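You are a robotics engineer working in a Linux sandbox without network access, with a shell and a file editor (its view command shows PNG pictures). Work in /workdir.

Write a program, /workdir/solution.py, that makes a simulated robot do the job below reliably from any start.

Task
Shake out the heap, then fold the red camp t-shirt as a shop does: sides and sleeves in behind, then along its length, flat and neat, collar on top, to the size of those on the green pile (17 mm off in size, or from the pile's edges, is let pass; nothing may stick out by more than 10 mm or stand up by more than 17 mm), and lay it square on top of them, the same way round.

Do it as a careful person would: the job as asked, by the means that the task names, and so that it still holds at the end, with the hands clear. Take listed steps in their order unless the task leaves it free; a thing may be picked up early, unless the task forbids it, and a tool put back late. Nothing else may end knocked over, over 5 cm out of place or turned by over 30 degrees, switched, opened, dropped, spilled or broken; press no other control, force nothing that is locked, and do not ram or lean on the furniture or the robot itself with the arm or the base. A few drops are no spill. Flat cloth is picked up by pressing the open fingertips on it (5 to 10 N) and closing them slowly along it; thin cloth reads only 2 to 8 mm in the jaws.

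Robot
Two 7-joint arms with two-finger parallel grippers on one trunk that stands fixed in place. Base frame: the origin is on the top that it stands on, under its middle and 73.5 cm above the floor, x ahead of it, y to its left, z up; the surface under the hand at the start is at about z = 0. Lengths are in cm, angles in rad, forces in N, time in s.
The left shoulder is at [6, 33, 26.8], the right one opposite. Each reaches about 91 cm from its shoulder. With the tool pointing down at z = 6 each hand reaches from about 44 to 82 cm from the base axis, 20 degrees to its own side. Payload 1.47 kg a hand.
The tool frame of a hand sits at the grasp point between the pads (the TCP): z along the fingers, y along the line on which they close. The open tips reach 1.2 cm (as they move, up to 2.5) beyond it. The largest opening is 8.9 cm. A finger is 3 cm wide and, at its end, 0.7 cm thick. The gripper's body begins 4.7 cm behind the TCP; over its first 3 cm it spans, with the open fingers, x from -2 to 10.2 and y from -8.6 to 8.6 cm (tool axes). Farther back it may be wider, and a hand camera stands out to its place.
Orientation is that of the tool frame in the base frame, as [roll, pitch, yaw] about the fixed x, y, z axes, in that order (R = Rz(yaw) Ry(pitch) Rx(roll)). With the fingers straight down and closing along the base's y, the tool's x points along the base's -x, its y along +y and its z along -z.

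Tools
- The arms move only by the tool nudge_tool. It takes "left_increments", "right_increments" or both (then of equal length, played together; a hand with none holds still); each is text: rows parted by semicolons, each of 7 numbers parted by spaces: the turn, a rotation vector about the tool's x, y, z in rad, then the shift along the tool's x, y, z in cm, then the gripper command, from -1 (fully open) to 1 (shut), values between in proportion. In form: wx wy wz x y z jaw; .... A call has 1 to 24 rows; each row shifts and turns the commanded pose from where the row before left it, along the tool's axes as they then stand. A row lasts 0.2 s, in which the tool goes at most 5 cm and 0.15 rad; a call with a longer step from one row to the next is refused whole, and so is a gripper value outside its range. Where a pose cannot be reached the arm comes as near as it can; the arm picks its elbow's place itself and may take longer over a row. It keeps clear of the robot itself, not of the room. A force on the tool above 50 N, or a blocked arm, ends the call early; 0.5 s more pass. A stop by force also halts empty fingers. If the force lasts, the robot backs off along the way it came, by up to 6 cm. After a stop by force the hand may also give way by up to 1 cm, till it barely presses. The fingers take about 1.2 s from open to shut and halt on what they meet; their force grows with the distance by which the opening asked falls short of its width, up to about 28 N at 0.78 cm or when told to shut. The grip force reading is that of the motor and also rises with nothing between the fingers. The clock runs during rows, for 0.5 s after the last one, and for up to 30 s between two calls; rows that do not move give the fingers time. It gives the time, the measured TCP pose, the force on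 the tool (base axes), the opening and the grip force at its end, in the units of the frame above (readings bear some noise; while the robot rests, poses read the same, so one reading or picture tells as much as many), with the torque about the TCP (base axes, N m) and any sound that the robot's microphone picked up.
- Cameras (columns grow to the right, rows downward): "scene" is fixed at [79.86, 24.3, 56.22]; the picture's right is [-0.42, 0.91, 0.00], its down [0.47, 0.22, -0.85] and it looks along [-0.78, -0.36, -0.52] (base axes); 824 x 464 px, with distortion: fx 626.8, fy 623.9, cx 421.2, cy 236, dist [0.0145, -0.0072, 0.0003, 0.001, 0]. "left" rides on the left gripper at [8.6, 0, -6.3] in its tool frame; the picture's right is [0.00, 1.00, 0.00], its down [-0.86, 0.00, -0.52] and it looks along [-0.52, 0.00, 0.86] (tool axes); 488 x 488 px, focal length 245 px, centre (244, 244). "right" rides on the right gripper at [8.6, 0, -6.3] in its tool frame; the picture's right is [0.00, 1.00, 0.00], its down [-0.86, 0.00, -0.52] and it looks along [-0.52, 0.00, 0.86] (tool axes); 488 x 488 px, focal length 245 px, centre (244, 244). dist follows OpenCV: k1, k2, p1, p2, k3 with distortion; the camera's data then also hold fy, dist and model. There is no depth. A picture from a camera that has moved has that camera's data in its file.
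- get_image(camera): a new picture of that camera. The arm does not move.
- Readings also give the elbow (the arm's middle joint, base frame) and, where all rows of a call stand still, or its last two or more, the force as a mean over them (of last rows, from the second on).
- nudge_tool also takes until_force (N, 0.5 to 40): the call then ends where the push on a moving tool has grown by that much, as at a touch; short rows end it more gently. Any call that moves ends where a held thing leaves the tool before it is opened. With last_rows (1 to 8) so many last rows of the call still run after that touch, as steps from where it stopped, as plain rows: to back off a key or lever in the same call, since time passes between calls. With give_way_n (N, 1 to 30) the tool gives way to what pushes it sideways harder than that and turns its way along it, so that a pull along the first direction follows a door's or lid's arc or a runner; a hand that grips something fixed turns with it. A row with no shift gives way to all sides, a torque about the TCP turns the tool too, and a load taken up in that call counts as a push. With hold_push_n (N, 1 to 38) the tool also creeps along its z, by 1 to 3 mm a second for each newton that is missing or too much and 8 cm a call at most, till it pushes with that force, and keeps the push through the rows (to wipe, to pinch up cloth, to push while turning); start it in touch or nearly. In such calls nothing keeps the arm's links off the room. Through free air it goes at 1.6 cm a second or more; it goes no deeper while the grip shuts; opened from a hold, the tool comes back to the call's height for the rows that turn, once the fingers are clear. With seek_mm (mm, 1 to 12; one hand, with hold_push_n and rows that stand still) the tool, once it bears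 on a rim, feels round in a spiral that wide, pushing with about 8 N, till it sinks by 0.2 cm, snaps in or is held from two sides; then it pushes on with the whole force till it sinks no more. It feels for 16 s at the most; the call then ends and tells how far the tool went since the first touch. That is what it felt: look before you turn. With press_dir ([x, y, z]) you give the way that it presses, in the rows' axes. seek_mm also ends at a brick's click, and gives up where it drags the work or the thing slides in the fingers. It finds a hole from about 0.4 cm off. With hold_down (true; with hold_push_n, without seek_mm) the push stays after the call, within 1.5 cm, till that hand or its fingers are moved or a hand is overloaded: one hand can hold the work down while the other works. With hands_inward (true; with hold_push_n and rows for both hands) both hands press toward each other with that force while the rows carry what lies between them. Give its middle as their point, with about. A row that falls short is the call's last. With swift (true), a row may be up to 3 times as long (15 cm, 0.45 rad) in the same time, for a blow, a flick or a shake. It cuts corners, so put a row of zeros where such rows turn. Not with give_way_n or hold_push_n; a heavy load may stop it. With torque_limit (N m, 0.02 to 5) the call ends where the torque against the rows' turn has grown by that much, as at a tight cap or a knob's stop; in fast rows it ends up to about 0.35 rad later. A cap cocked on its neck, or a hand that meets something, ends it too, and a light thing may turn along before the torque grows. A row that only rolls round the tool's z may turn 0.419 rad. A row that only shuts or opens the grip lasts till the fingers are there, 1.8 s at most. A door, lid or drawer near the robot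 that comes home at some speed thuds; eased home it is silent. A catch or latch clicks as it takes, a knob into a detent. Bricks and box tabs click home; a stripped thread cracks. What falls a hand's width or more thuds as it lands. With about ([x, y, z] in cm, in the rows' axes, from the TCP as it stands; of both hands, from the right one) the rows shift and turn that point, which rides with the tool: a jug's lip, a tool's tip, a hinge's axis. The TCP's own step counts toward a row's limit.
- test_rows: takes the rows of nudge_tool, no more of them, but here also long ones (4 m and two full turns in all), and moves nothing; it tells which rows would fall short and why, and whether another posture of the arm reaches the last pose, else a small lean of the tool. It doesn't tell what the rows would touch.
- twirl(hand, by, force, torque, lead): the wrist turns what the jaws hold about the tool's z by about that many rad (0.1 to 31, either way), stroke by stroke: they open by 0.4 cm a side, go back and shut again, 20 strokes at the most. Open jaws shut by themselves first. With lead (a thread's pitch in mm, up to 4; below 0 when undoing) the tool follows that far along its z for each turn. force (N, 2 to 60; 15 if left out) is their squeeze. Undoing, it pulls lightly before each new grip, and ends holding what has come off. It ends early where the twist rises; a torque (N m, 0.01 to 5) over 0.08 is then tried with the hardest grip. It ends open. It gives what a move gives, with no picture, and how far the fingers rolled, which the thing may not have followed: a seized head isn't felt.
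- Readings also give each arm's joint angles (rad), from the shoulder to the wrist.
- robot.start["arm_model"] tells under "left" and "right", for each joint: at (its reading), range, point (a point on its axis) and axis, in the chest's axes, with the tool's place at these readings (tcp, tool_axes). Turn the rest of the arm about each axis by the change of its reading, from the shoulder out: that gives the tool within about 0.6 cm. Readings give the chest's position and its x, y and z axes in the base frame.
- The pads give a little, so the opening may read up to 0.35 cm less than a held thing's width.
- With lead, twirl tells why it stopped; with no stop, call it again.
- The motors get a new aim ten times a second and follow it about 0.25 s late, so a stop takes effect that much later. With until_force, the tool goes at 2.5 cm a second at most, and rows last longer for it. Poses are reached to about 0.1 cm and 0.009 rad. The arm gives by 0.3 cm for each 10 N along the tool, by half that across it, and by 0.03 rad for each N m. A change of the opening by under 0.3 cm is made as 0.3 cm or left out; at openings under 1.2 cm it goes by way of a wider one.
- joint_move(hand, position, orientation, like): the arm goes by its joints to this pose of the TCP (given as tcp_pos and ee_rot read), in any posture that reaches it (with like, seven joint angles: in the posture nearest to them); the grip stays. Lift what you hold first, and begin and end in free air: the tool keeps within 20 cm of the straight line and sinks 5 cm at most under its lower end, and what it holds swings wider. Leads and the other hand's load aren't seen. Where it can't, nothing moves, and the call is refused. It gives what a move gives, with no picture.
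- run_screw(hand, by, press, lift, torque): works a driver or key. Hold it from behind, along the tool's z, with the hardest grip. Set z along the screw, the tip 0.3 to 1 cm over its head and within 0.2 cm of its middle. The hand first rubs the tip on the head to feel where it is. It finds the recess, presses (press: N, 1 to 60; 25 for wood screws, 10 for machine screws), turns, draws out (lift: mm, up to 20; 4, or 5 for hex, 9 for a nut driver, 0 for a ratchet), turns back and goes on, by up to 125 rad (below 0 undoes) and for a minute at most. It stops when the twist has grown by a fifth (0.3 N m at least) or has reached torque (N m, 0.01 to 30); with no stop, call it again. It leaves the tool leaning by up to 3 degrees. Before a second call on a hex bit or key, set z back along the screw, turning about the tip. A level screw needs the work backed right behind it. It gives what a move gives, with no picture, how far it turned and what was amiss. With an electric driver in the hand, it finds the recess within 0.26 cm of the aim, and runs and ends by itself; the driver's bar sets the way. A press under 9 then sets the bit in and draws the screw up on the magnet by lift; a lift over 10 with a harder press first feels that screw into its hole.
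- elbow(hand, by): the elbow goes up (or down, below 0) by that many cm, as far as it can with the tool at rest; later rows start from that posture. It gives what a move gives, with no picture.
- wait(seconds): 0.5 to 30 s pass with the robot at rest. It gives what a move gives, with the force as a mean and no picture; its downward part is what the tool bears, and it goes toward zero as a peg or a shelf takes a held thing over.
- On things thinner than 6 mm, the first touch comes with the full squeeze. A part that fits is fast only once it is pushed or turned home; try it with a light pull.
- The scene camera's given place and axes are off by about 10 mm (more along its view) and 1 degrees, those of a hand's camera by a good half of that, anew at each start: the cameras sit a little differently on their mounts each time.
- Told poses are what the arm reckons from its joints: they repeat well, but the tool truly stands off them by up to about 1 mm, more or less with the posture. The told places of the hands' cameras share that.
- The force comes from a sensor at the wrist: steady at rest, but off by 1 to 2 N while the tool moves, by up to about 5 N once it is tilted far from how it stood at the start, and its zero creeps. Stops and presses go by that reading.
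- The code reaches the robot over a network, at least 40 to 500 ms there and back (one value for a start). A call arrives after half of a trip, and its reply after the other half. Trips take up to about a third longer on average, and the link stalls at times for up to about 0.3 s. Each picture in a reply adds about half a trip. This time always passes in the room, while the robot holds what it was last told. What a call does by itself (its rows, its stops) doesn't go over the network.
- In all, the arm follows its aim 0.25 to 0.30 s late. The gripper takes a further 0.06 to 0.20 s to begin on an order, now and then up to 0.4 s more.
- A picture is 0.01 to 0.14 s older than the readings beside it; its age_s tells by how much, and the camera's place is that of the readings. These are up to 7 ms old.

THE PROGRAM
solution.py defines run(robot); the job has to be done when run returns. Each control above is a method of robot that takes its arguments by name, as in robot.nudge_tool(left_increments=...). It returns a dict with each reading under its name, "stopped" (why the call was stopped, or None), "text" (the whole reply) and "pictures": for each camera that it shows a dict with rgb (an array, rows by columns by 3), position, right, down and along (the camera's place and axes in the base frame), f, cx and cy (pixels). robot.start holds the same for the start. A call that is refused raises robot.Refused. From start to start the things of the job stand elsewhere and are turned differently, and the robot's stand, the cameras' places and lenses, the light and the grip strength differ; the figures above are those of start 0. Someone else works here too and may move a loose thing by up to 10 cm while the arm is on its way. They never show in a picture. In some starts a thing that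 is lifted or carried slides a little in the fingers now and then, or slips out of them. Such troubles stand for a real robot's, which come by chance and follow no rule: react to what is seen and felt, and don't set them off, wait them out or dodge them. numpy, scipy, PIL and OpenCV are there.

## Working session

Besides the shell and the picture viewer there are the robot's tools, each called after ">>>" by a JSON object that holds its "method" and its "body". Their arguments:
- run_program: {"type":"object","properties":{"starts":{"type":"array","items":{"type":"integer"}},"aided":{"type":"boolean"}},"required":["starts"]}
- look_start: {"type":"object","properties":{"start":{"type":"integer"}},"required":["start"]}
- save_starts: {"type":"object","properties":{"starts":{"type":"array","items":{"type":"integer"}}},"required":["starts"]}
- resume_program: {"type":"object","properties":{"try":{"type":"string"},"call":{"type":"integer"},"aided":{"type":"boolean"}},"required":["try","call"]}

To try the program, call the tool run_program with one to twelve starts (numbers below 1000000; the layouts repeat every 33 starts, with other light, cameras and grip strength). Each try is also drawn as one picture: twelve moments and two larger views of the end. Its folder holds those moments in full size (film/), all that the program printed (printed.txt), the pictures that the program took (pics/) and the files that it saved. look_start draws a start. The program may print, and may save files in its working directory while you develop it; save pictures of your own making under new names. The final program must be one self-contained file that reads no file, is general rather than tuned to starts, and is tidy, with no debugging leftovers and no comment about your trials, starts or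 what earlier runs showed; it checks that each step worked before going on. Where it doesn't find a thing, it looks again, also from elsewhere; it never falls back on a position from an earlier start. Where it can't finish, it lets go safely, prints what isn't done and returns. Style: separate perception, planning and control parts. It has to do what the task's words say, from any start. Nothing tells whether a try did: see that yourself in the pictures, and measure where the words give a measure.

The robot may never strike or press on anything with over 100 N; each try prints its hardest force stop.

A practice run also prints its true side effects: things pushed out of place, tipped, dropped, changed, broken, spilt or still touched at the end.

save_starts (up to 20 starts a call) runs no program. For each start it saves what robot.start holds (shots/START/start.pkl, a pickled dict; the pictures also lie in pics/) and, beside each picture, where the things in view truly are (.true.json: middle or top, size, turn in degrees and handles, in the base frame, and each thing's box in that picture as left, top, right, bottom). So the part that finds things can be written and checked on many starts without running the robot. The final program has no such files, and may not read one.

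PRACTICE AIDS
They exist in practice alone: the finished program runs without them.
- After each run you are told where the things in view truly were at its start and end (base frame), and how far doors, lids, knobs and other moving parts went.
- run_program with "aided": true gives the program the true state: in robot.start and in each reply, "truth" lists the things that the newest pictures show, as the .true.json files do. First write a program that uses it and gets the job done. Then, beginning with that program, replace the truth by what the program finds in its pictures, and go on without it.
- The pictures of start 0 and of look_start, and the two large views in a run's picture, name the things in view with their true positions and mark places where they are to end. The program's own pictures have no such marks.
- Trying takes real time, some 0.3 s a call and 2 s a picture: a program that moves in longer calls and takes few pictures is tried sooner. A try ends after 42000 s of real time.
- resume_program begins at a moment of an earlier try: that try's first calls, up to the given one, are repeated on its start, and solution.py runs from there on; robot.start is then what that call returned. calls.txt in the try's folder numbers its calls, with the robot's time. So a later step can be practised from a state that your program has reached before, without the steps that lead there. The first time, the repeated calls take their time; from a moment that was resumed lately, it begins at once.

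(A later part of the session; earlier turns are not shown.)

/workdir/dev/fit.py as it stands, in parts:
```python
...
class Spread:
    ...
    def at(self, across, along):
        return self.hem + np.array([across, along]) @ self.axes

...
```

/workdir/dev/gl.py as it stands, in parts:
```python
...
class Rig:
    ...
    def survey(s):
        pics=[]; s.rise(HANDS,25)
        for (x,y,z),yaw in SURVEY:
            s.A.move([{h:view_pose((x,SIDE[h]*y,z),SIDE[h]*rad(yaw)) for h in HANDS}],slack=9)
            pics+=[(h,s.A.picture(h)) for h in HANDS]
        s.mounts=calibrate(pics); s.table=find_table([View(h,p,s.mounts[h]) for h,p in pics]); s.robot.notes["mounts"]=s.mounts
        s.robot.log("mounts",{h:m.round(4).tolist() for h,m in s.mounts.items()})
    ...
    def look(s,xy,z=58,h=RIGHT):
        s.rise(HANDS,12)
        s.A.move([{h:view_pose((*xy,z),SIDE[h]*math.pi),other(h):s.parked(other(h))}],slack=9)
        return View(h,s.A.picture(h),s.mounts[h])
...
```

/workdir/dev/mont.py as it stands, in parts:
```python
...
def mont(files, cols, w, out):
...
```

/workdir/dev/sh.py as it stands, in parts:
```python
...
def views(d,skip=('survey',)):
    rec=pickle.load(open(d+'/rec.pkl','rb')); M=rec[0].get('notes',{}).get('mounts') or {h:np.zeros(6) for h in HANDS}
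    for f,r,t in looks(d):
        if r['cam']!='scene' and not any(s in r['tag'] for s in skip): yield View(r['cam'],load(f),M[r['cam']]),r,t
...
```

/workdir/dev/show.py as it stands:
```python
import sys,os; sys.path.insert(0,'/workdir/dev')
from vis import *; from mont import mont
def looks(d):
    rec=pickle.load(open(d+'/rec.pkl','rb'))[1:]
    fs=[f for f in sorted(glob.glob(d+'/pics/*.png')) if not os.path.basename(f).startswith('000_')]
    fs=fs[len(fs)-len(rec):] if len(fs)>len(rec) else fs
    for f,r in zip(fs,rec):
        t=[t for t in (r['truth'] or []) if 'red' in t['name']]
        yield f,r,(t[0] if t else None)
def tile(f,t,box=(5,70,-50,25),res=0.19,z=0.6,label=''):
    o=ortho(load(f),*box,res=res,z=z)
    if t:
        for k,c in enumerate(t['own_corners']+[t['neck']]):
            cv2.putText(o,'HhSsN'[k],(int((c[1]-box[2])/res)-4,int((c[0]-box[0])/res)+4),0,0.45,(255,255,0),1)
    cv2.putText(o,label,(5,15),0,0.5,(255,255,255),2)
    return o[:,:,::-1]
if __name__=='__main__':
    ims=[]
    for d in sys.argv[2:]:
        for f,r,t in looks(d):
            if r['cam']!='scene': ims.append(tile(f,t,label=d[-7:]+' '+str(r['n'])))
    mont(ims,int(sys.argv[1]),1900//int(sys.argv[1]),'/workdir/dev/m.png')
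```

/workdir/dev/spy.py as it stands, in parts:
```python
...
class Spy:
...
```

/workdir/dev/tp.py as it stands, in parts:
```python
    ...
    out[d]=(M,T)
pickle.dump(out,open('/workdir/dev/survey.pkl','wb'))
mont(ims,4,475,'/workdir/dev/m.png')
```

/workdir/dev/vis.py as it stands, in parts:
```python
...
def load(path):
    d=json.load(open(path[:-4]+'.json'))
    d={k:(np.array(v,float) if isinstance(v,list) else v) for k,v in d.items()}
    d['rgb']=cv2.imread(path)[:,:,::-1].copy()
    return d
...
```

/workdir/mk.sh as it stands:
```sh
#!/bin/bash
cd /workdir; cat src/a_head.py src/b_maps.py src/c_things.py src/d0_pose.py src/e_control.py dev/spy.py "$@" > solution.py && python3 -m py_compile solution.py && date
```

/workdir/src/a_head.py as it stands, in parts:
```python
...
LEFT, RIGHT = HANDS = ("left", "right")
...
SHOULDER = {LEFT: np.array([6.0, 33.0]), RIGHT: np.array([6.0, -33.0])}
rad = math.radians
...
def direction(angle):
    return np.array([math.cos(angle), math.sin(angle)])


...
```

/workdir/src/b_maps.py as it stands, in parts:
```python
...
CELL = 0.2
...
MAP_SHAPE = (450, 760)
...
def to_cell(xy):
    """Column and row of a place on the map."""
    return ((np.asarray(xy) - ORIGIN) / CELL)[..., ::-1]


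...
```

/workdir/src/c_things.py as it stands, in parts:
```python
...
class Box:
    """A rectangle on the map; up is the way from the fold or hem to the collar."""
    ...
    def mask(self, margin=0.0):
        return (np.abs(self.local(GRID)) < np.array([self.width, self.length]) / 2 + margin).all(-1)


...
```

View /workdir/dev/m2.png

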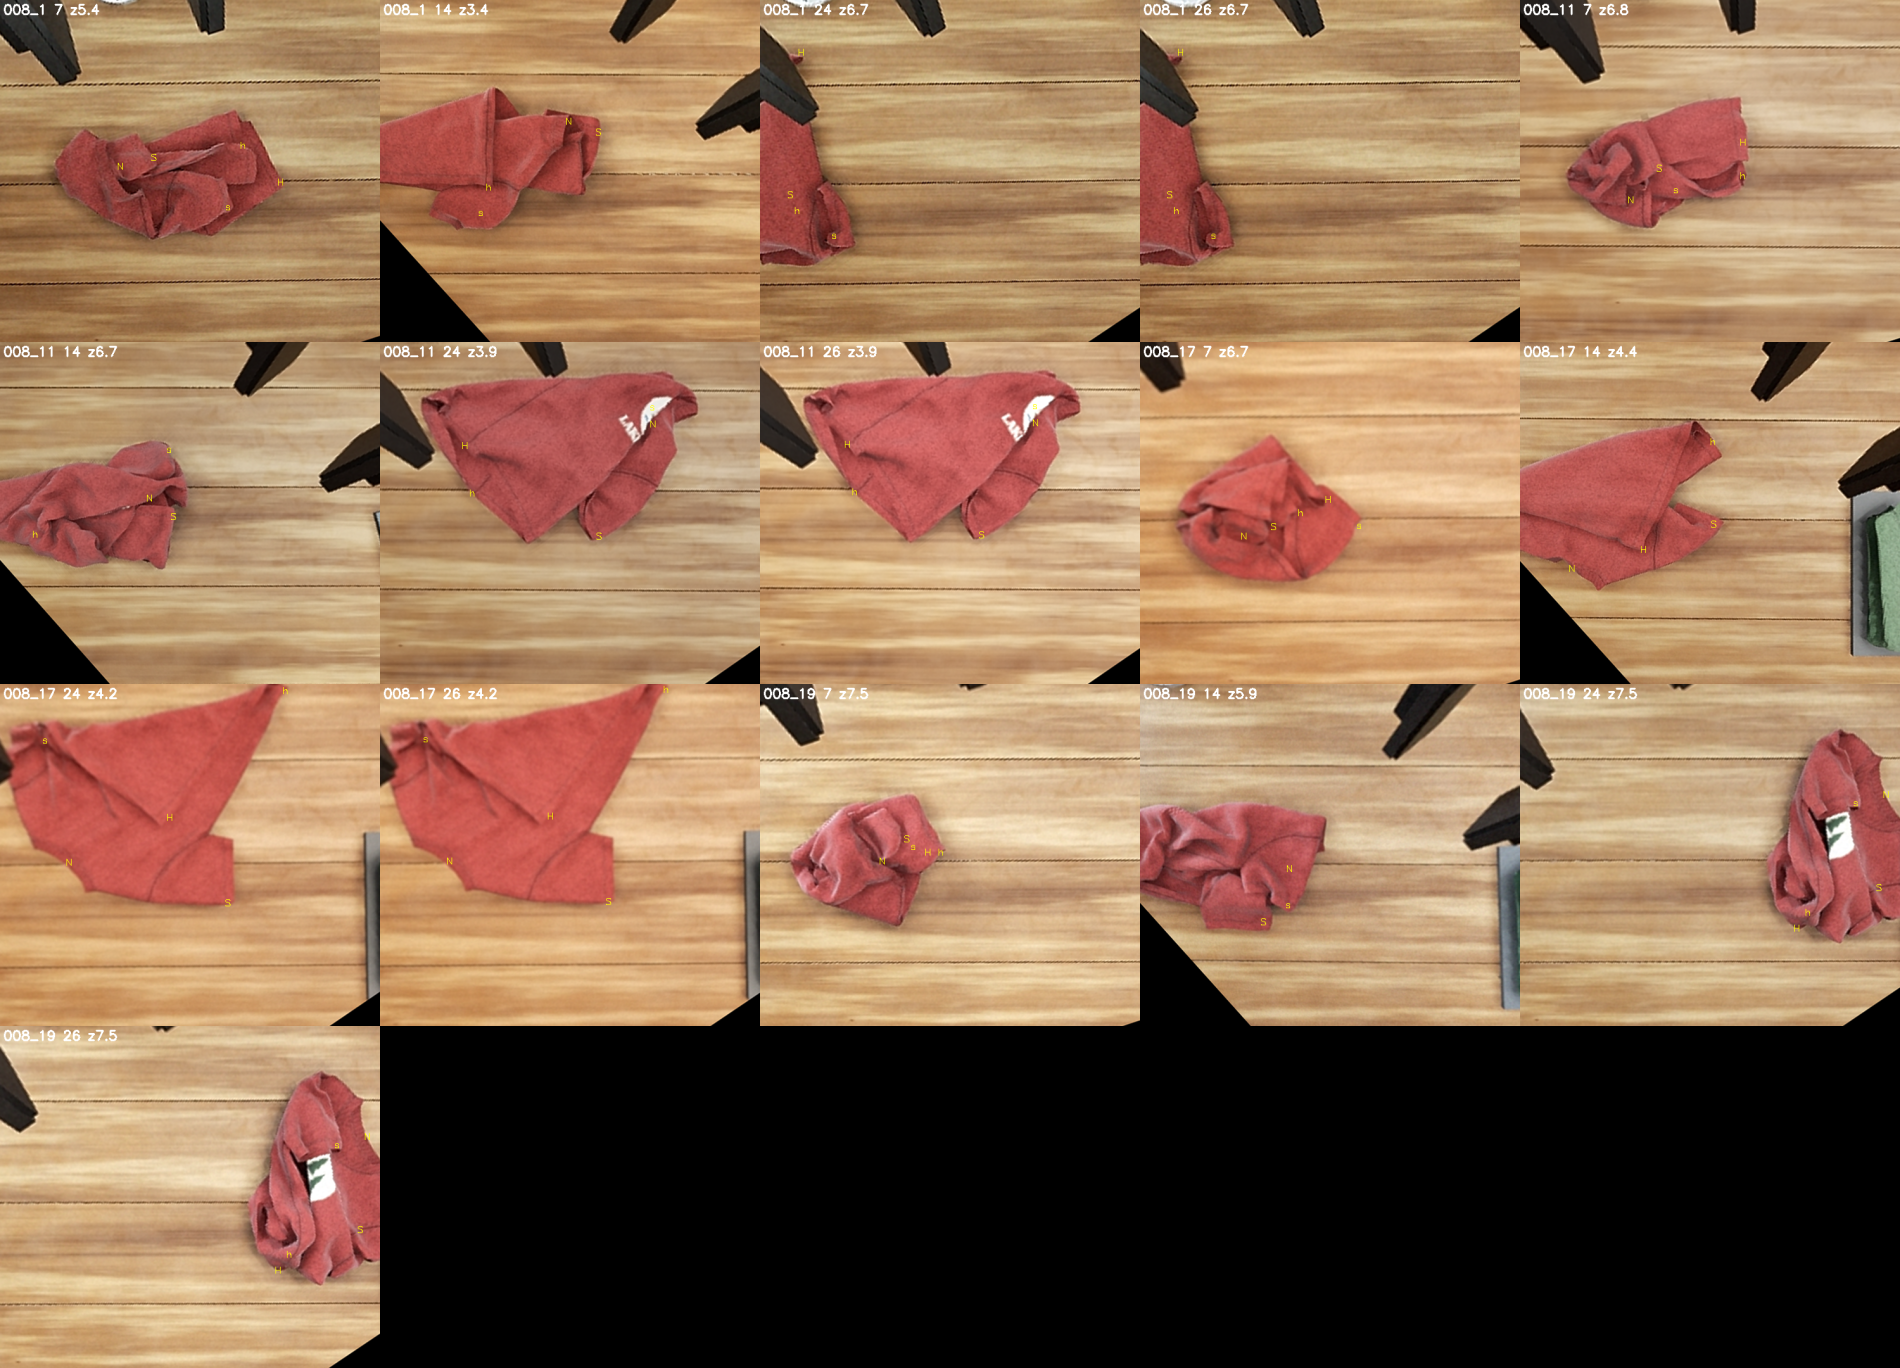

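View /workdir/dev/m.png

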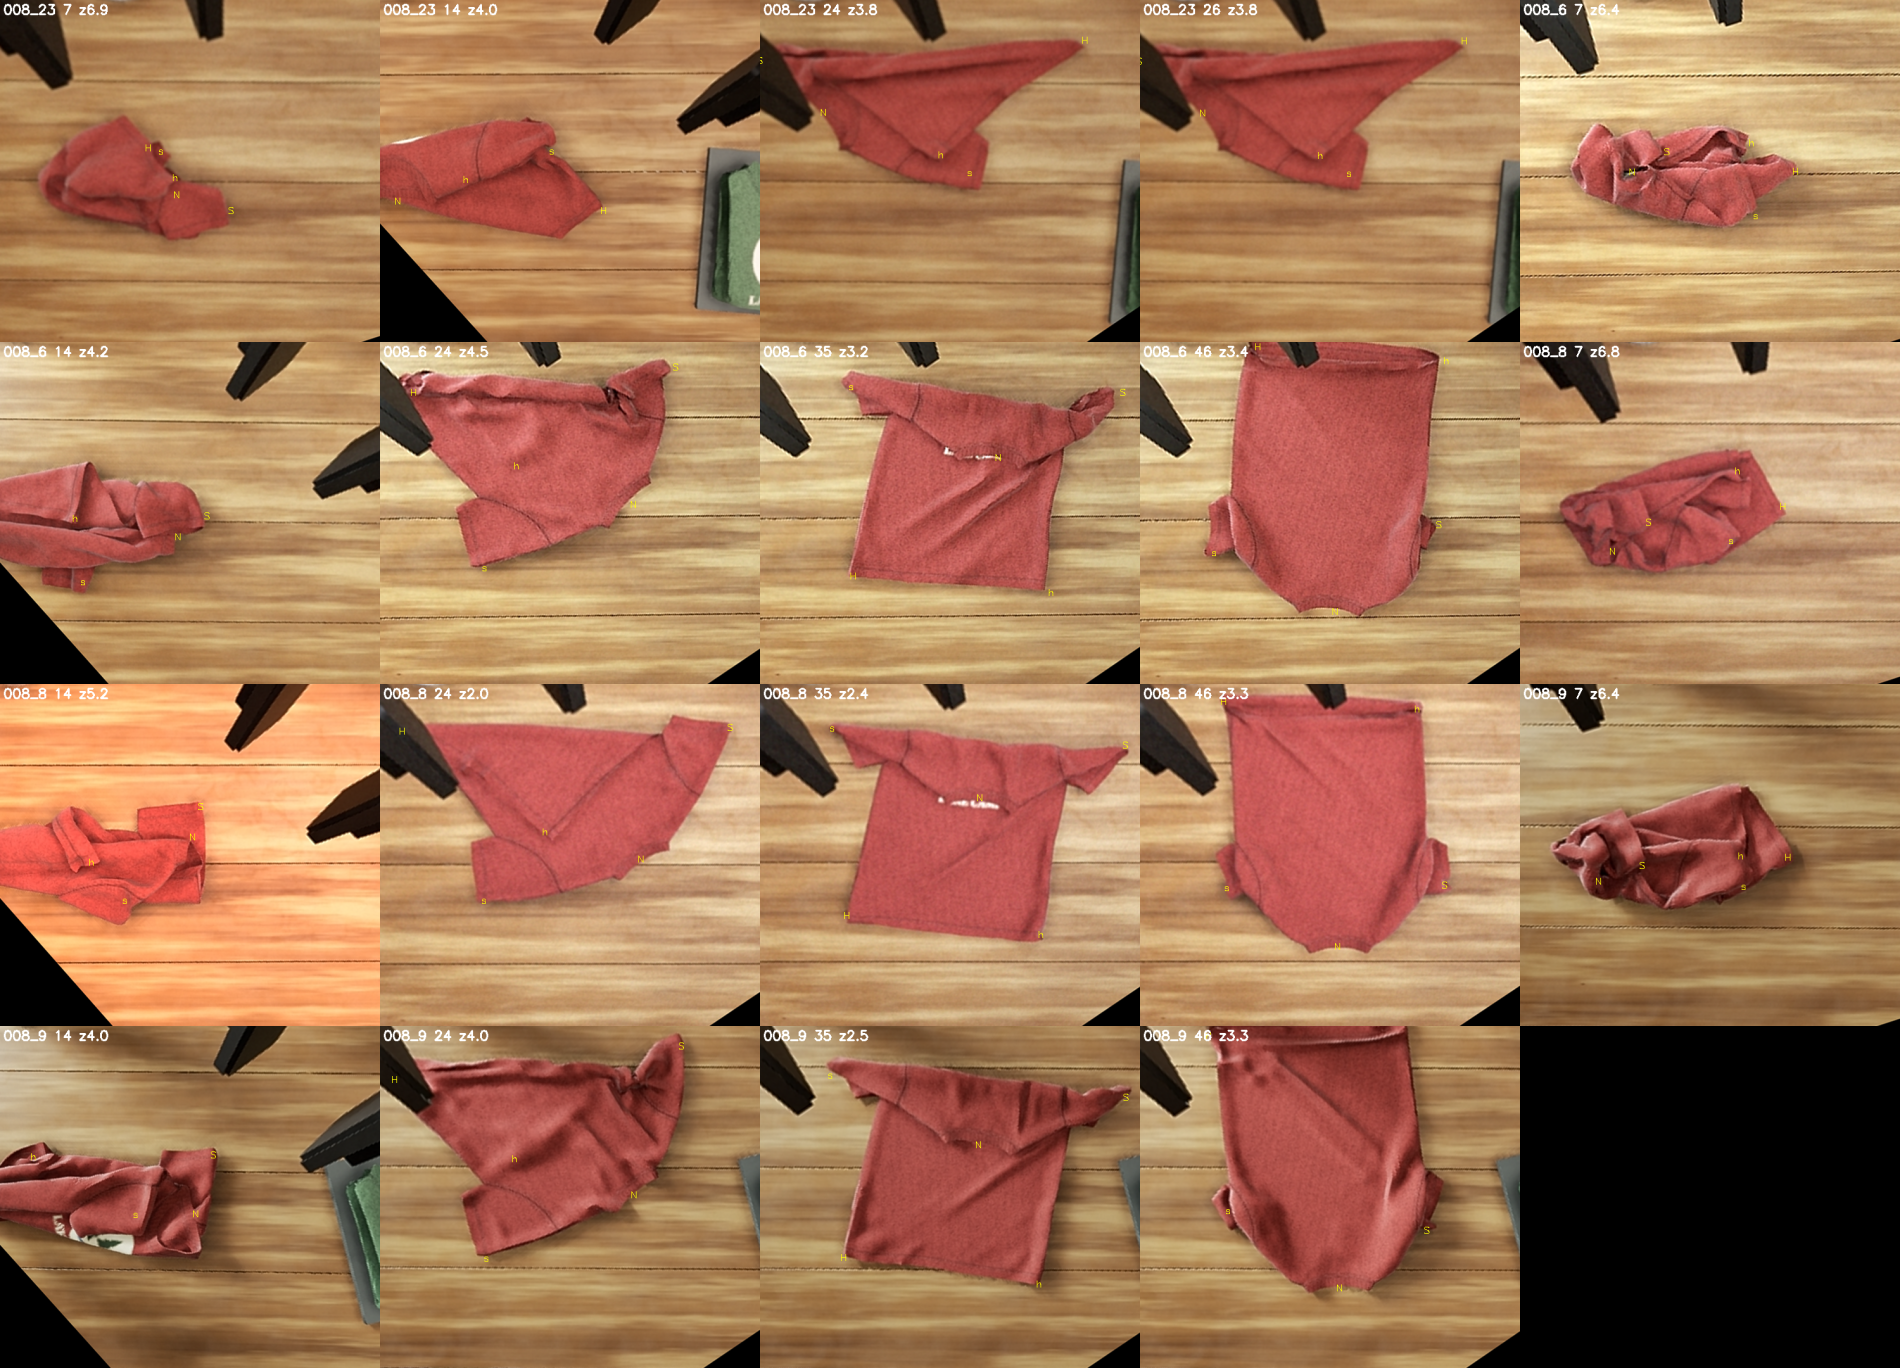

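```bash
cd /workdir; cat > dev/lay.py <<'EOF'
from sh import *
import json
S=pickle.load(open('/workdir/dev/survey.pkl','rb')); ims=[]
for d,(M,T) in S.items():
    n=d.split('start')[-1]
    im=np.zeros(MAP_SHAPE+(3,),np.uint8); im[T]=(90,140,180)
    tr=json.load(open(glob.glob(f'/workdir/shots/{n}/pics/*scene.true.json')[0]))
    rec=pickle.load(open('/workdir/'+d+'/rec.pkl','rb'))
    th={}
    for r in rec:
        for t in r.get('truth') or []: th[t['name']+str(t['centre'][2]>3)]=t
    for k,t in th.items():
        if 'green' in k and 'True' in k:
            B=Box(np.array(t['centre'][:2]),direction(rad(t['yaw']+90)),18.9,22.9); im[B.mask()]=(60,160,60)
            cv2.line(im,tuple(to_cell(B.centre).astype(int)),tuple(to_cell(B.at(0,11)).astype(int)),(255,255,255),3)
        if 'board' in k:
            B=Box(np.array(t['centre'][:2]),direction(rad(t['yaw'])),*t['size'][:2]); cv2.drawContours(im,cv2.findContours(B.mask().astype(np.uint8),0,1)[0],-1,(200,200,200),2)
        if 'red' in k: cv2.circle(im,tuple(to_cell(t['centre'][:2]).astype(int)),45,(40,40,200),2)
    for h in HANDS:
        for r in (6,18.5,72.5): cv2.circle(im,tuple(to_cell(SHOULDER[h]).astype(int)),int(r/CELL),(255,255,255),1)
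    cv2.circle(im,tuple(to_cell([0,0]).astype(int)),22,(255,0,0),-1)
    for x in range(0,90,10): cv2.line(im,(0,int((x+6)/CELL)),(12,int((x+6)/CELL)),(255,255,255),1); cv2.putText(im,str(x),(14,int((x+6)/CELL)+4),0,0.5,(255,255,255),1)
    cv2.putText(im,n,(600,430),0,1.2,(0,255,255),2); ims.append(im)
print({k:(t.get('size'),t['centre']) for k,t in th.items()})
mont(ims,3,630,'/workdir/dev/m.png')
EOF
cd dev && python3 lay.py; cat ../runs/022_start8/printed.txt | head -30; ls ../shots/8 ../shots/8/pics
```

```text
{'red camp t-shirtFalse': (None, [18.6, -10.9, 2.9]), 'folded green t-shirtTrue': ([18.9, 22.9, 2.1], [57.3, 9.7, 4.0]), 'folded green t-shirtFalse': ([18.9, 22.9, 2.1], [57.3, 9.3, 1.9]), 'shirt boardFalse': ([21.0, 26.0, 0.9], [57.4, 9.3, 0.5])}
../shots/8:
pics
start.pkl

../shots/8/pics:
000_left.json
000_left.png
000_left.true.json
000_right.json
000_right.png
000_right.true.json
000_scene.json
000_scene.png
000_scene.true.json
```

View /workdir/dev/m.png

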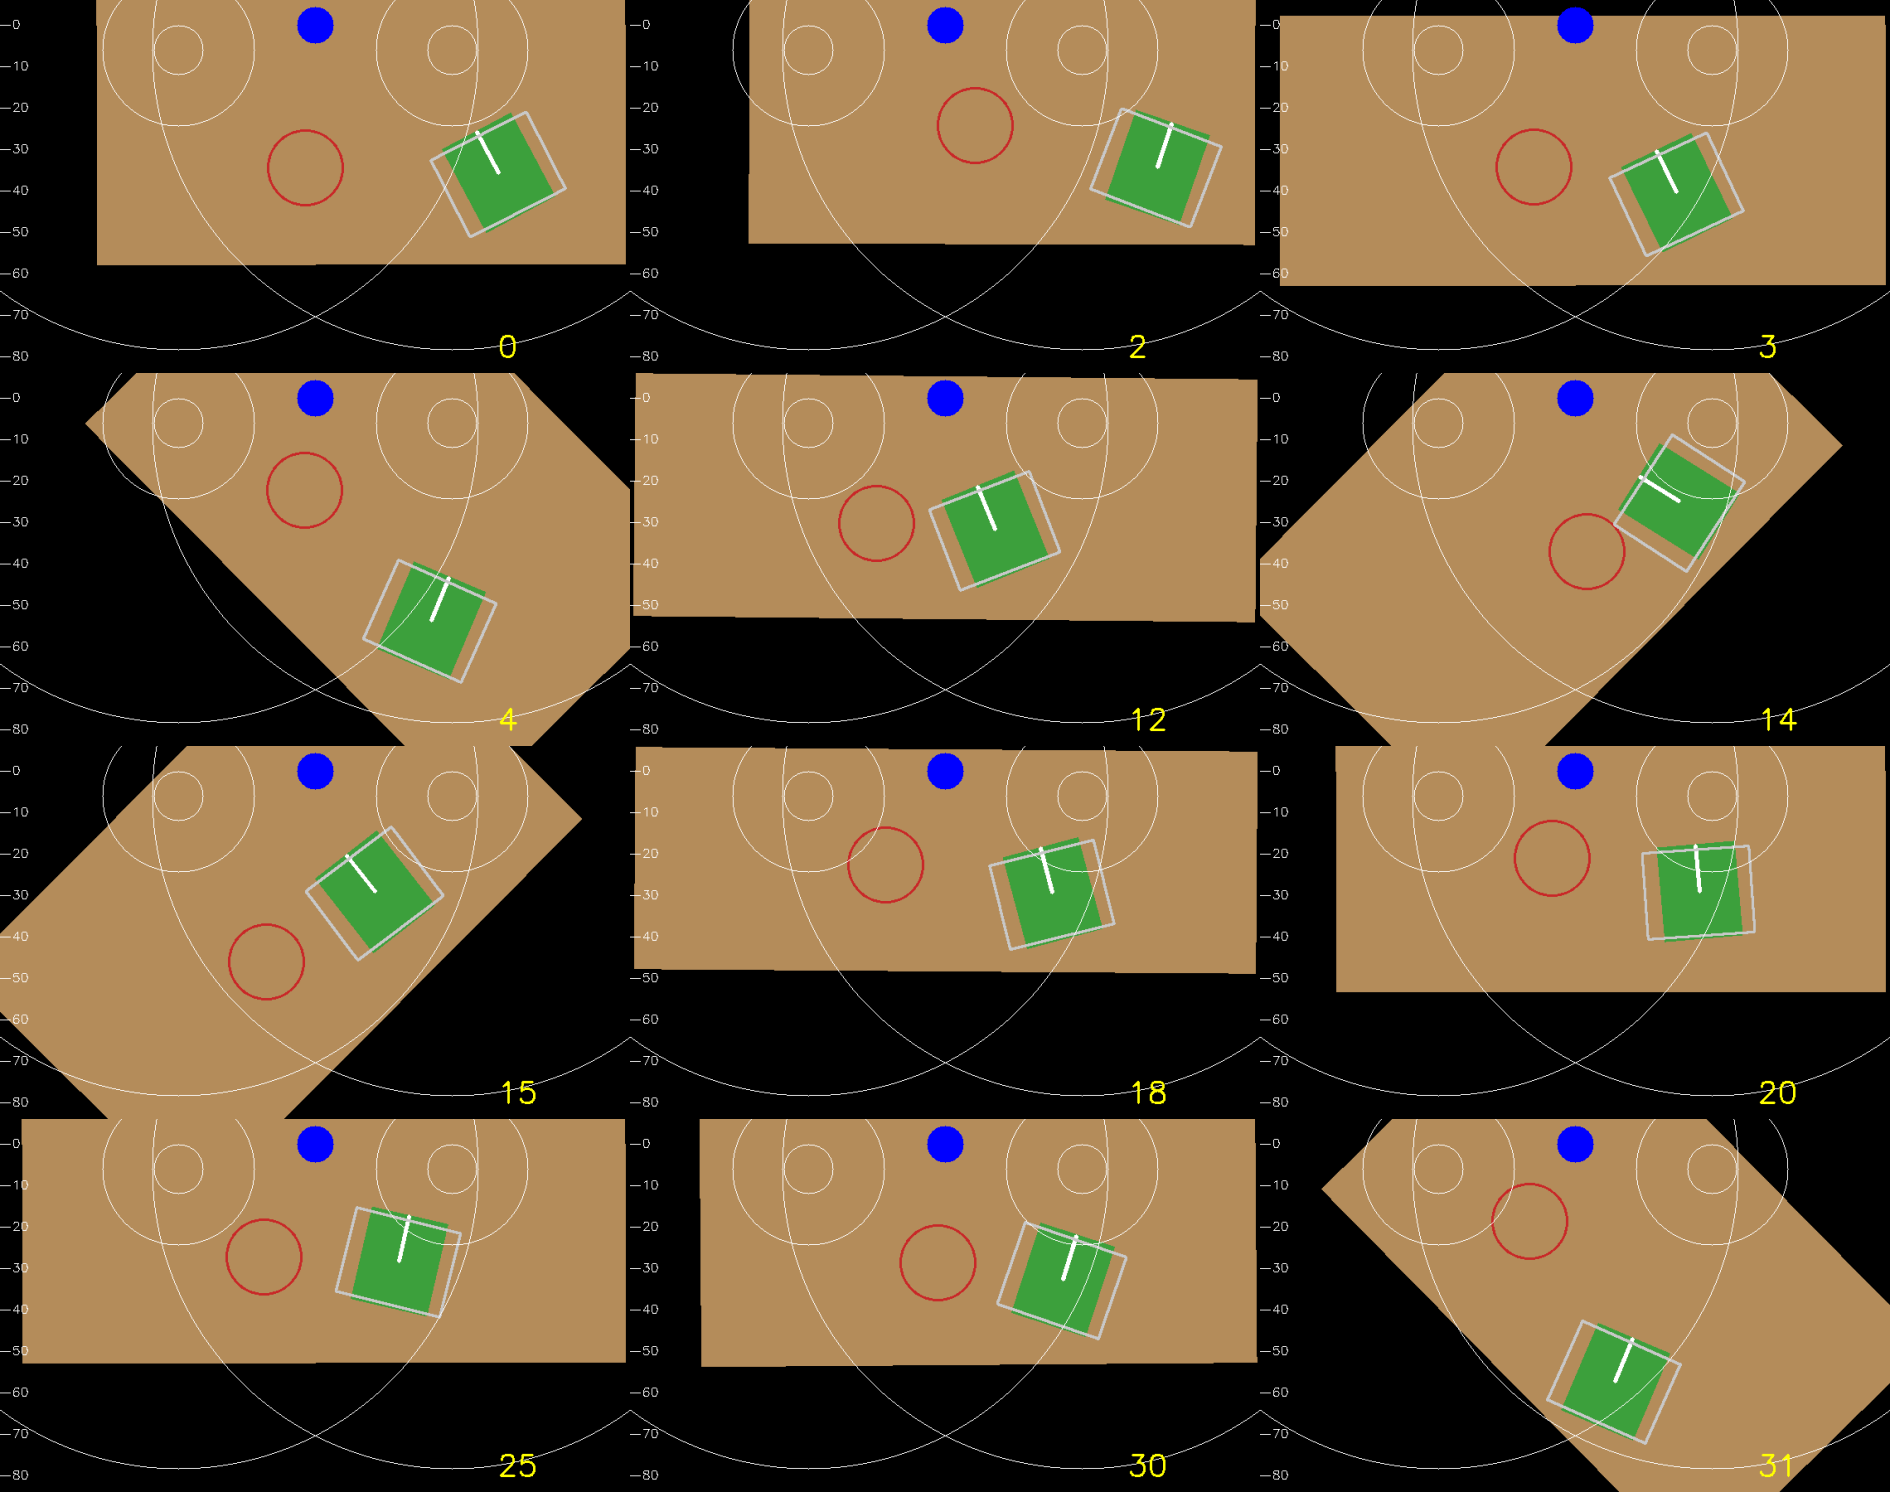

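```bash
cd /workdir; cat dev/s1.py; cat > dev/s2.py <<'EOF'
def run(robot):
    robot=Spy(robot); G=Rig(robot); G.survey(); robot.notes["table"]=np.packbits(G.table)
    G.look((38,28),56,LEFT)
EOF
./mk.sh dev/gl.py dev/s2.py; grep -h "STOP\|stretch\|lift2" runs/008_start1/log.txt runs/008_start19/log.txt runs/008_start11/log.txt runs/008_start17/log.txt runs/008_start23/log.txt | cut -c1-260; grep -h "STOP" runs/*/log.txt | grep -v "changed by as" | sed 's/.*STOP//' | sort | uniq -c
```

```text
def run(robot):
    robot=Spy(robot); A=Arms(robot); R,L="right","left"
    for (xr,yr,hr,ar),(xl,yl,hl,al) in (((30,-30,56,-100),(32,30,56,100)),((42,-18,58,-180),(42,22,58,180)),((30,-32,60,-180),(28,36,60,180)),((40,-20,46,-260),(42,24,46,260))):
        A.move([{R:top_view(R,[xr,yr],hr,rad(ar),8.9),L:top_view(L,[xl,yl],hl,rad(al),8.9)}],tag="survey")
        A.look(R); A.look(L)
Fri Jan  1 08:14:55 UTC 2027
[17] lift2 t=63.7 real=755 | l [48.0, 9.35, 41.85] F[-0.3, -0.3, -0.1] g0.6 e56 | r [47.98, -29.83, 42.05] F[-0.2, 0.5, -0.5] g0.36 e56 
[18] stretch t=66.5 real=795 | l [47.92, 15.14, 41.82] F[-0.2, 0.1, 0.0] g0.0 e56 | r [47.95, -35.62, 42.09] F[-0.3, 0.0, -0.5] g0.36 e57 STOP stopped in row 12 (left hand): the held thing left the tool; the commanded pose is now the measured one
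[17] lift2 t=60.6 real=828 | l [48.04, 6.96, 41.68] F[0.3, -0.4, -0.4] g0.28 e55 | r [47.94, -27.15, 41.92] F[0.1, 0.6, -0.4] g0.56 e57 
[18] stretch t=63.1 real=855 | l [48.13, 11.48, 41.69] F[0.7, -0.2, -0.4] g0.28 e56 | r [48.0, -31.63, 41.89] F[0.4, 0.3, -0.2] g0.0 e56 STOP stopped in row 10 (right hand): the held thing left the tool; the commanded pose is now the measured one
[17] lift2 t=63.1 real=767 | l [47.94, 6.62, 41.72] F[0.0, -0.5, -0.2] g0.68 e55 | r [48.07, -26.75, 41.96] F[0.1, -0.2, -0.6] g0.24 e56 
[18] stretch t=66.0 real=803 | l [47.86, 10.37, 41.62] F[0.0, -3.6, -0.5] g0.68 e56 | r [48.07, -30.58, 42.03] F[-0.2, 3.1, -0.2] g0.24 e57 STOP stopped in row 10 (right hand): the force on the tool changed by as much as was asked; the commanded pose now lies 
[17] lift2 t=61.0 real=754 | l [47.76, 8.18, 41.76] F[0.2, -0.2, -0.4] g0.2 e56 | r [48.1, -28.27, 41.92] F[-0.2, 0.4, -0.2] g0.36 e56 
[18] stretch t=64.5 real=800 | l [47.65, 13.91, 41.68] F[0.1, -2.9, -0.4] g0.2 e56 | r [48.04, -34.04, 41.96] F[-0.2, 3.4, -0.4] g0.36 e56 STOP stopped in row 14 (right hand): the force on the tool changed by as much as was asked; the commanded pose now lies o
[17] lift2 t=65.5 real=808 | l [48.02, 9.69, 41.59] F[0.0, -0.5, 0.4] g0.45 e56 | r [47.97, -29.52, 41.83] F[-0.2, 0.4, -0.4] g0.36 e56 
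[18] stretch t=68.9 real=856 | l [47.97, 14.79, 41.63] F[0.2, -3.3, -0.1] g0.45 e56 | r [48.05, -34.7, 41.83] F[0.1, 3.0, 0.1] g0.36 e56 STOP stopped in row 13 (right hand): the force on the tool changed by as much as was asked; the commanded pose now lies on 
      1  stopped in row 10 (right hand): the held thing left the tool; the commanded pose is now the measured one
      1  stopped in row 12 (left hand): the held thing left the tool; the commanded pose is now the measured one
```

>>> {"method": "run_program", "body": {"starts": [1,5,6,7,8,9,10,11,13,16,17,19], "aided": true}}

```text
start 1: the program ran to its end; ended at 20 s after 14 calls; force stops 0; side effects: none; picture: runs/024_start1/film.png
truly, at the start (base frame, cm): red camp t-shirt middle [49.4, -4.7, 2.9], its own corners (two of the hem, then the upper outer ends) [[43.9, -2.6, 0.1], [50.2, -2.2, 0.1], [57.0, -0.2, 0.2], [43.0, -8.7, 0.1]], the middle of its top edge [55.3, -4.4, 1.7], 20% lying open; folded green t-shirt middle [51.8, 41.4, 4.0], turned 102.0 degrees; folded green t-shirt middle [51.9, 40.5, 1.9], turned 99.0 degrees; shirt board middle [52.2, 41.2, 0.5], turned 100.0 degrees
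truly, at the end (base frame, cm): red camp t-shirt middle [49.4, -4.7, 2.9], its own corners (two of the hem, then the upper outer ends) [[43.9, -2.6, 0.1], [50.2, -2.2, 0.1], [57.0, -0.2, 0.2], [43.0, -8.7, 0.1]], the middle of its top edge [55.3, -4.4, 1.7], 20% lying open

start 5: the program ran to its end; ended at 21 s after 14 calls; force stops 0; side effects: none; picture: runs/024_start5/film.png
truly, at the start (base frame, cm): red camp t-shirt middle [35.7, 8.0, 2.9], its own corners (two of the hem, then the upper outer ends) [[30.0, 9.5, 0.1], [36.3, 10.5, 0.1], [42.9, 13.1, 0.2], [29.7, 3.4, 0.1]], the middle of its top edge [41.5, 8.7, 1.7], 20% lying open; folded green t-shirt middle [42.4, 38.3, 4.0], turned 104.0 degrees; folded green t-shirt middle [42.5, 37.4, 1.9], turned 102.0 degrees; shirt board middle [42.7, 38.0, 0.5], turned 103.0 degrees
truly, at the end (base frame, cm): red camp t-shirt middle [35.7, 8.0, 2.9], its own corners (two of the hem, then the upper outer ends) [[30.0, 9.5, 0.1], [36.3, 10.5, 0.1], [42.9, 13.1, 0.2], [29.7, 3.4, 0.1]], the middle of its top edge [41.5, 8.7, 1.7], 20% lying open

start 6: the program ran to its end; ended at 20 s after 14 calls; force stops 0; side effects: none; picture: runs/024_start6/film.png
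truly, at the start (base frame, cm): red camp t-shirt middle [53.3, -2.2, 2.9], its own corners (two of the hem, then the upper outer ends) [[47.8, -0.4, 0.1], [54.1, 0.2, 0.1], [60.8, 2.4, 0.2], [47.1, -6.5, 0.1]], the middle of its top edge [59.2, -1.8, 1.7], 20% lying open; folded green t-shirt middle [50.2, 41.6, 4.0], turned 104.0 degrees; folded green t-shirt middle [50.3, 40.6, 1.9], turned 101.0 degrees; shirt board middle [50.5, 41.3, 0.5], turned 102.0 degrees
truly, at the end (base frame, cm): red camp t-shirt middle [53.3, -2.2, 2.9], its own corners (two of the hem, then the upper outer ends) [[47.8, -0.4, 0.1], [54.1, 0.2, 0.1], [60.8, 2.4, 0.2], [47.1, -6.5, 0.1]], the middle of its top edge [59.2, -1.8, 1.7], 20% lying open

start 7: the program ran to its end; ended at 21 s after 15 calls; force stops 0; side effects: none; picture: runs/024_start7/film.png
truly, at the start (base frame, cm): red camp t-shirt middle [36.0, -8.2, 2.9], its own corners (two of the hem, then the upper outer ends) [[31.4, -4.5, 0.1], [37.6, -6.2, 0.1], [44.6, -6.5, 0.2], [28.6, -10.0, 0.1]], the middle of its top edge [41.6, -9.9, 1.7], 20% lying open; folded green t-shirt middle [45.2, 35.2, 4.0], turned 108.0 degrees; folded green t-shirt middle [45.4, 34.6, 1.9], turned 105.0 degrees; shirt board middle [45.6, 35.0, 0.5], turned 107.0 degrees
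truly, at the end (base frame, cm): red camp t-shirt middle [36.0, -8.2, 2.9], its own corners (two of the hem, then the upper outer ends) [[31.4, -4.5, 0.1], [37.6, -6.2, 0.1], [44.6, -6.5, 0.2], [28.6, -10.0, 0.1]], the middle of its top edge [41.6, -9.9, 1.7], 20% lying open

start 8: the program ran to its end; ended at 25 s after 14 calls; force stops 0; side effects: none; picture: runs/024_start8/film.png
truly, at the start (base frame, cm): red camp t-shirt middle [41.7, -7.1, 2.9], its own corners (two of the hem, then the upper outer ends) [[36.8, -3.9, 0.1], [43.1, -4.9, 0.1], [50.1, -4.5, 0.2], [34.6, -9.6, 0.1]], the middle of its top edge [47.5, -8.3, 1.7], 20% lying open; folded green t-shirt middle [51.6, 40.8, 4.0], turned 76.0 degrees
truly, at the end (base frame, cm): red camp t-shirt middle [41.7, -7.1, 2.9], its own corners (two of the hem, then the upper outer ends) [[36.8, -3.9, 0.1], [43.1, -4.9, 0.1], [50.1, -4.5, 0.2], [34.6, -9.6, 0.1]], the middle of its top edge [47.5, -8.3, 1.7], 20% lying open

start 9: the program ran to its end; ended at 22 s after 14 calls; force stops 0; side effects: none; picture: runs/024_start9/film.png
truly, at the start (base frame, cm): red camp t-shirt middle [44.3, -8.7, 2.9], its own corners (two of the hem, then the upper outer ends) [[39.0, -6.2, 0.1], [45.4, -6.3, 0.1], [52.3, -5.0, 0.2], [37.6, -12.1, 0.1]], the middle of its top edge [50.2, -9.0, 1.7], 20% lying open; folded green t-shirt middle [44.1, 29.9, 4.0], turned 106.0 degrees; folded green t-shirt middle [44.3, 29.1, 1.9], turned 103.0 degrees; shirt board middle [44.5, 29.7, 0.5], turned 105.0 degrees
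truly, at the end (base frame, cm): red camp t-shirt middle [44.3, -8.7, 2.9], its own corners (two of the hem, then the upper outer ends) [[39.0, -6.2, 0.1], [45.4, -6.3, 0.1], [52.3, -5.0, 0.2], [37.6, -12.1, 0.1]], the middle of its top edge [50.2, -9.0, 1.7], 20% lying open

start 10: the program ran to its end; ended at 21 s after 14 calls; force stops 0; side effects: none; picture: runs/024_start10/film.png
truly, at the start (base frame, cm): red camp t-shirt middle [50.4, -9.4, 2.9], its own corners (two of the hem, then the upper outer ends) [[44.9, -7.3, 0.1], [51.3, -6.9, 0.1], [58.0, -5.0, 0.2], [44.0, -13.3, 0.1]], the middle of its top edge [56.3, -9.2, 1.7], 21% lying open; folded green t-shirt middle [50.9, 24.0, 4.0], turned 67.0 degrees; folded green t-shirt middle [51.0, 23.1, 1.9], turned 64.0 degrees; shirt board middle [51.0, 23.6, 0.5], turned 66.0 degrees
truly, at the end (base frame, cm): red camp t-shirt middle [50.4, -9.4, 2.9], its own corners (two of the hem, then the upper outer ends) [[44.9, -7.3, 0.1], [51.3, -6.9, 0.1], [58.0, -5.0, 0.2], [44.0, -13.3, 0.1]], the middle of its top edge [56.3, -9.2, 1.7], 21% lying open

start 11: the program ran to its end; ended at 24 s after 14 calls; force stops 0; side effects: none; picture: runs/024_start11/film.png
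truly, at the start (base frame, cm): red camp t-shirt middle [43.7, 0.0, 2.9], its own corners (two of the hem, then the upper outer ends) [[39.0, 3.4, 0.1], [45.3, 2.1, 0.1], [52.3, 2.1, 0.2], [36.5, -2.2, 0.1]], the middle of its top edge [49.5, -1.4, 1.7], 20% lying open; folded green t-shirt middle [49.7, 37.9, 4.0], turned 106.0 degrees; folded green t-shirt middle [49.8, 37.1, 1.9], turned 104.0 degrees; shirt board middle [50.0, 37.7, 0.5], turned 105.0 degrees
truly, at the end (base frame, cm): red camp t-shirt middle [43.7, 0.0, 2.9], its own corners (two of the hem, then the upper outer ends) [[39.0, 3.4, 0.1], [45.3, 2.1, 0.1], [52.3, 2.1, 0.2], [36.5, -2.2, 0.1]], the middle of its top edge [49.5, -1.4, 1.7], 20% lying open

start 13: the program ran to its end; ended at 23 s after 14 calls; force stops 0; side effects: none; picture: runs/024_start13/film.png
truly, at the start (base frame, cm): red camp t-shirt middle [38.1, 0.1, 2.9], its own corners (two of the hem, then the upper outer ends) [[34.4, 4.5, 0.1], [40.1, 1.8, 0.1], [47.0, 0.2, 0.2], [30.6, -0.3, 0.1]], the middle of its top edge [43.4, -2.6, 1.7], 20% lying open; folded green t-shirt middle [43.6, 35.9, 4.0], turned 90.0 degrees; folded green t-shirt middle [43.8, 35.6, 1.9], turned 88.0 degrees; shirt board middle [43.9, 35.6, 0.5], turned 89.0 degrees
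truly, at the end (base frame, cm): red camp t-shirt middle [38.1, 0.1, 2.9], its own corners (two of the hem, then the upper outer ends) [[34.4, 4.5, 0.1], [40.1, 1.8, 0.1], [47.0, 0.2, 0.2], [30.6, -0.3, 0.1]], the middle of its top edge [43.4, -2.6, 1.7], 20% lying open

start 16: the program ran to its end; ended at 23 s after 14 calls; force stops 0; side effects: none; picture: runs/024_start16/film.png
truly, at the start (base frame, cm): red camp t-shirt middle [46.2, -7.9, 2.9], its own corners (two of the hem, then the upper outer ends) [[41.6, -4.2, 0.1], [47.8, -5.8, 0.1], [54.8, -6.0, 0.2], [38.9, -9.7, 0.1]], the middle of its top edge [51.9, -9.5, 1.7], 20% lying open; folded green t-shirt middle [50.3, 27.1, 4.0], turned 103.0 degrees; folded green t-shirt middle [50.3, 26.2, 1.9], turned 100.0 degrees; shirt board middle [50.6, 26.9, 0.5], turned 101.0 degrees
truly, at the end (base frame, cm): red camp t-shirt middle [46.2, -7.9, 2.9], its own corners (two of the hem, then the upper outer ends) [[41.6, -4.2, 0.1], [47.8, -5.8, 0.1], [54.8, -6.0, 0.2], [38.9, -9.7, 0.1]], the middle of its top edge [51.9, -9.5, 1.7], 20% lying open

start 17: the program ran to its end; ended at 22 s after 14 calls; force stops 0; side effects: none; picture: runs/024_start17/film.png
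truly, at the start (base frame, cm): red camp t-shirt middle [48.1, 1.9, 2.9], its own corners (two of the hem, then the upper outer ends) [[42.6, 4.0, 0.1], [48.9, 4.4, 0.1], [55.7, 6.4, 0.2], [41.7, -2.1, 0.1]], the middle of its top edge [54.0, 2.2, 1.7], 21% lying open; folded green t-shirt middle [49.0, 28.2, 4.0], turned 92.0 degrees; folded green t-shirt middle [49.2, 27.9, 1.9], turned 89.0 degrees; shirt board middle [49.3, 27.9, 0.5], turned 90.0 degrees
truly, at the end (base frame, cm): red camp t-shirt middle [48.1, 1.9, 2.9], its own corners (two of the hem, then the upper outer ends) [[42.6, 4.0, 0.1], [48.9, 4.4, 0.1], [55.7, 6.4, 0.2], [41.7, -2.1, 0.1]], the middle of its top edge [54.0, 2.2, 1.7], 21% lying open

start 19: the program ran to its end; ended at 21 s after 14 calls; force stops 0; side effects: none; picture: runs/024_start19/film.png
truly, at the start (base frame, cm): red camp t-shirt middle [49.3, -3.2, 2.9], its own corners (two of the hem, then the upper outer ends) [[43.5, -2.6, 0.1], [49.6, -0.6, 0.1], [55.7, 3.0, 0.2], [44.2, -8.7, 0.1]], the middle of its top edge [55.0, -1.5, 1.7], 20% lying open; folded green t-shirt middle [50.3, 32.0, 4.0], turned 93.0 degrees; folded green t-shirt middle [50.3, 31.5, 1.9], turned 91.0 degrees; shirt board middle [50.6, 31.7, 0.5], turned 92.0 degrees
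truly, at the end (base frame, cm): red camp t-shirt middle [49.3, -3.2, 2.9], its own corners (two of the hem, then the upper outer ends) [[43.5, -2.6, 0.1], [49.6, -0.6, 0.1], [55.7, 3.0, 0.2], [44.2, -8.7, 0.1]], the middle of its top edge [55.0, -1.5, 1.7], 20% lying open
```

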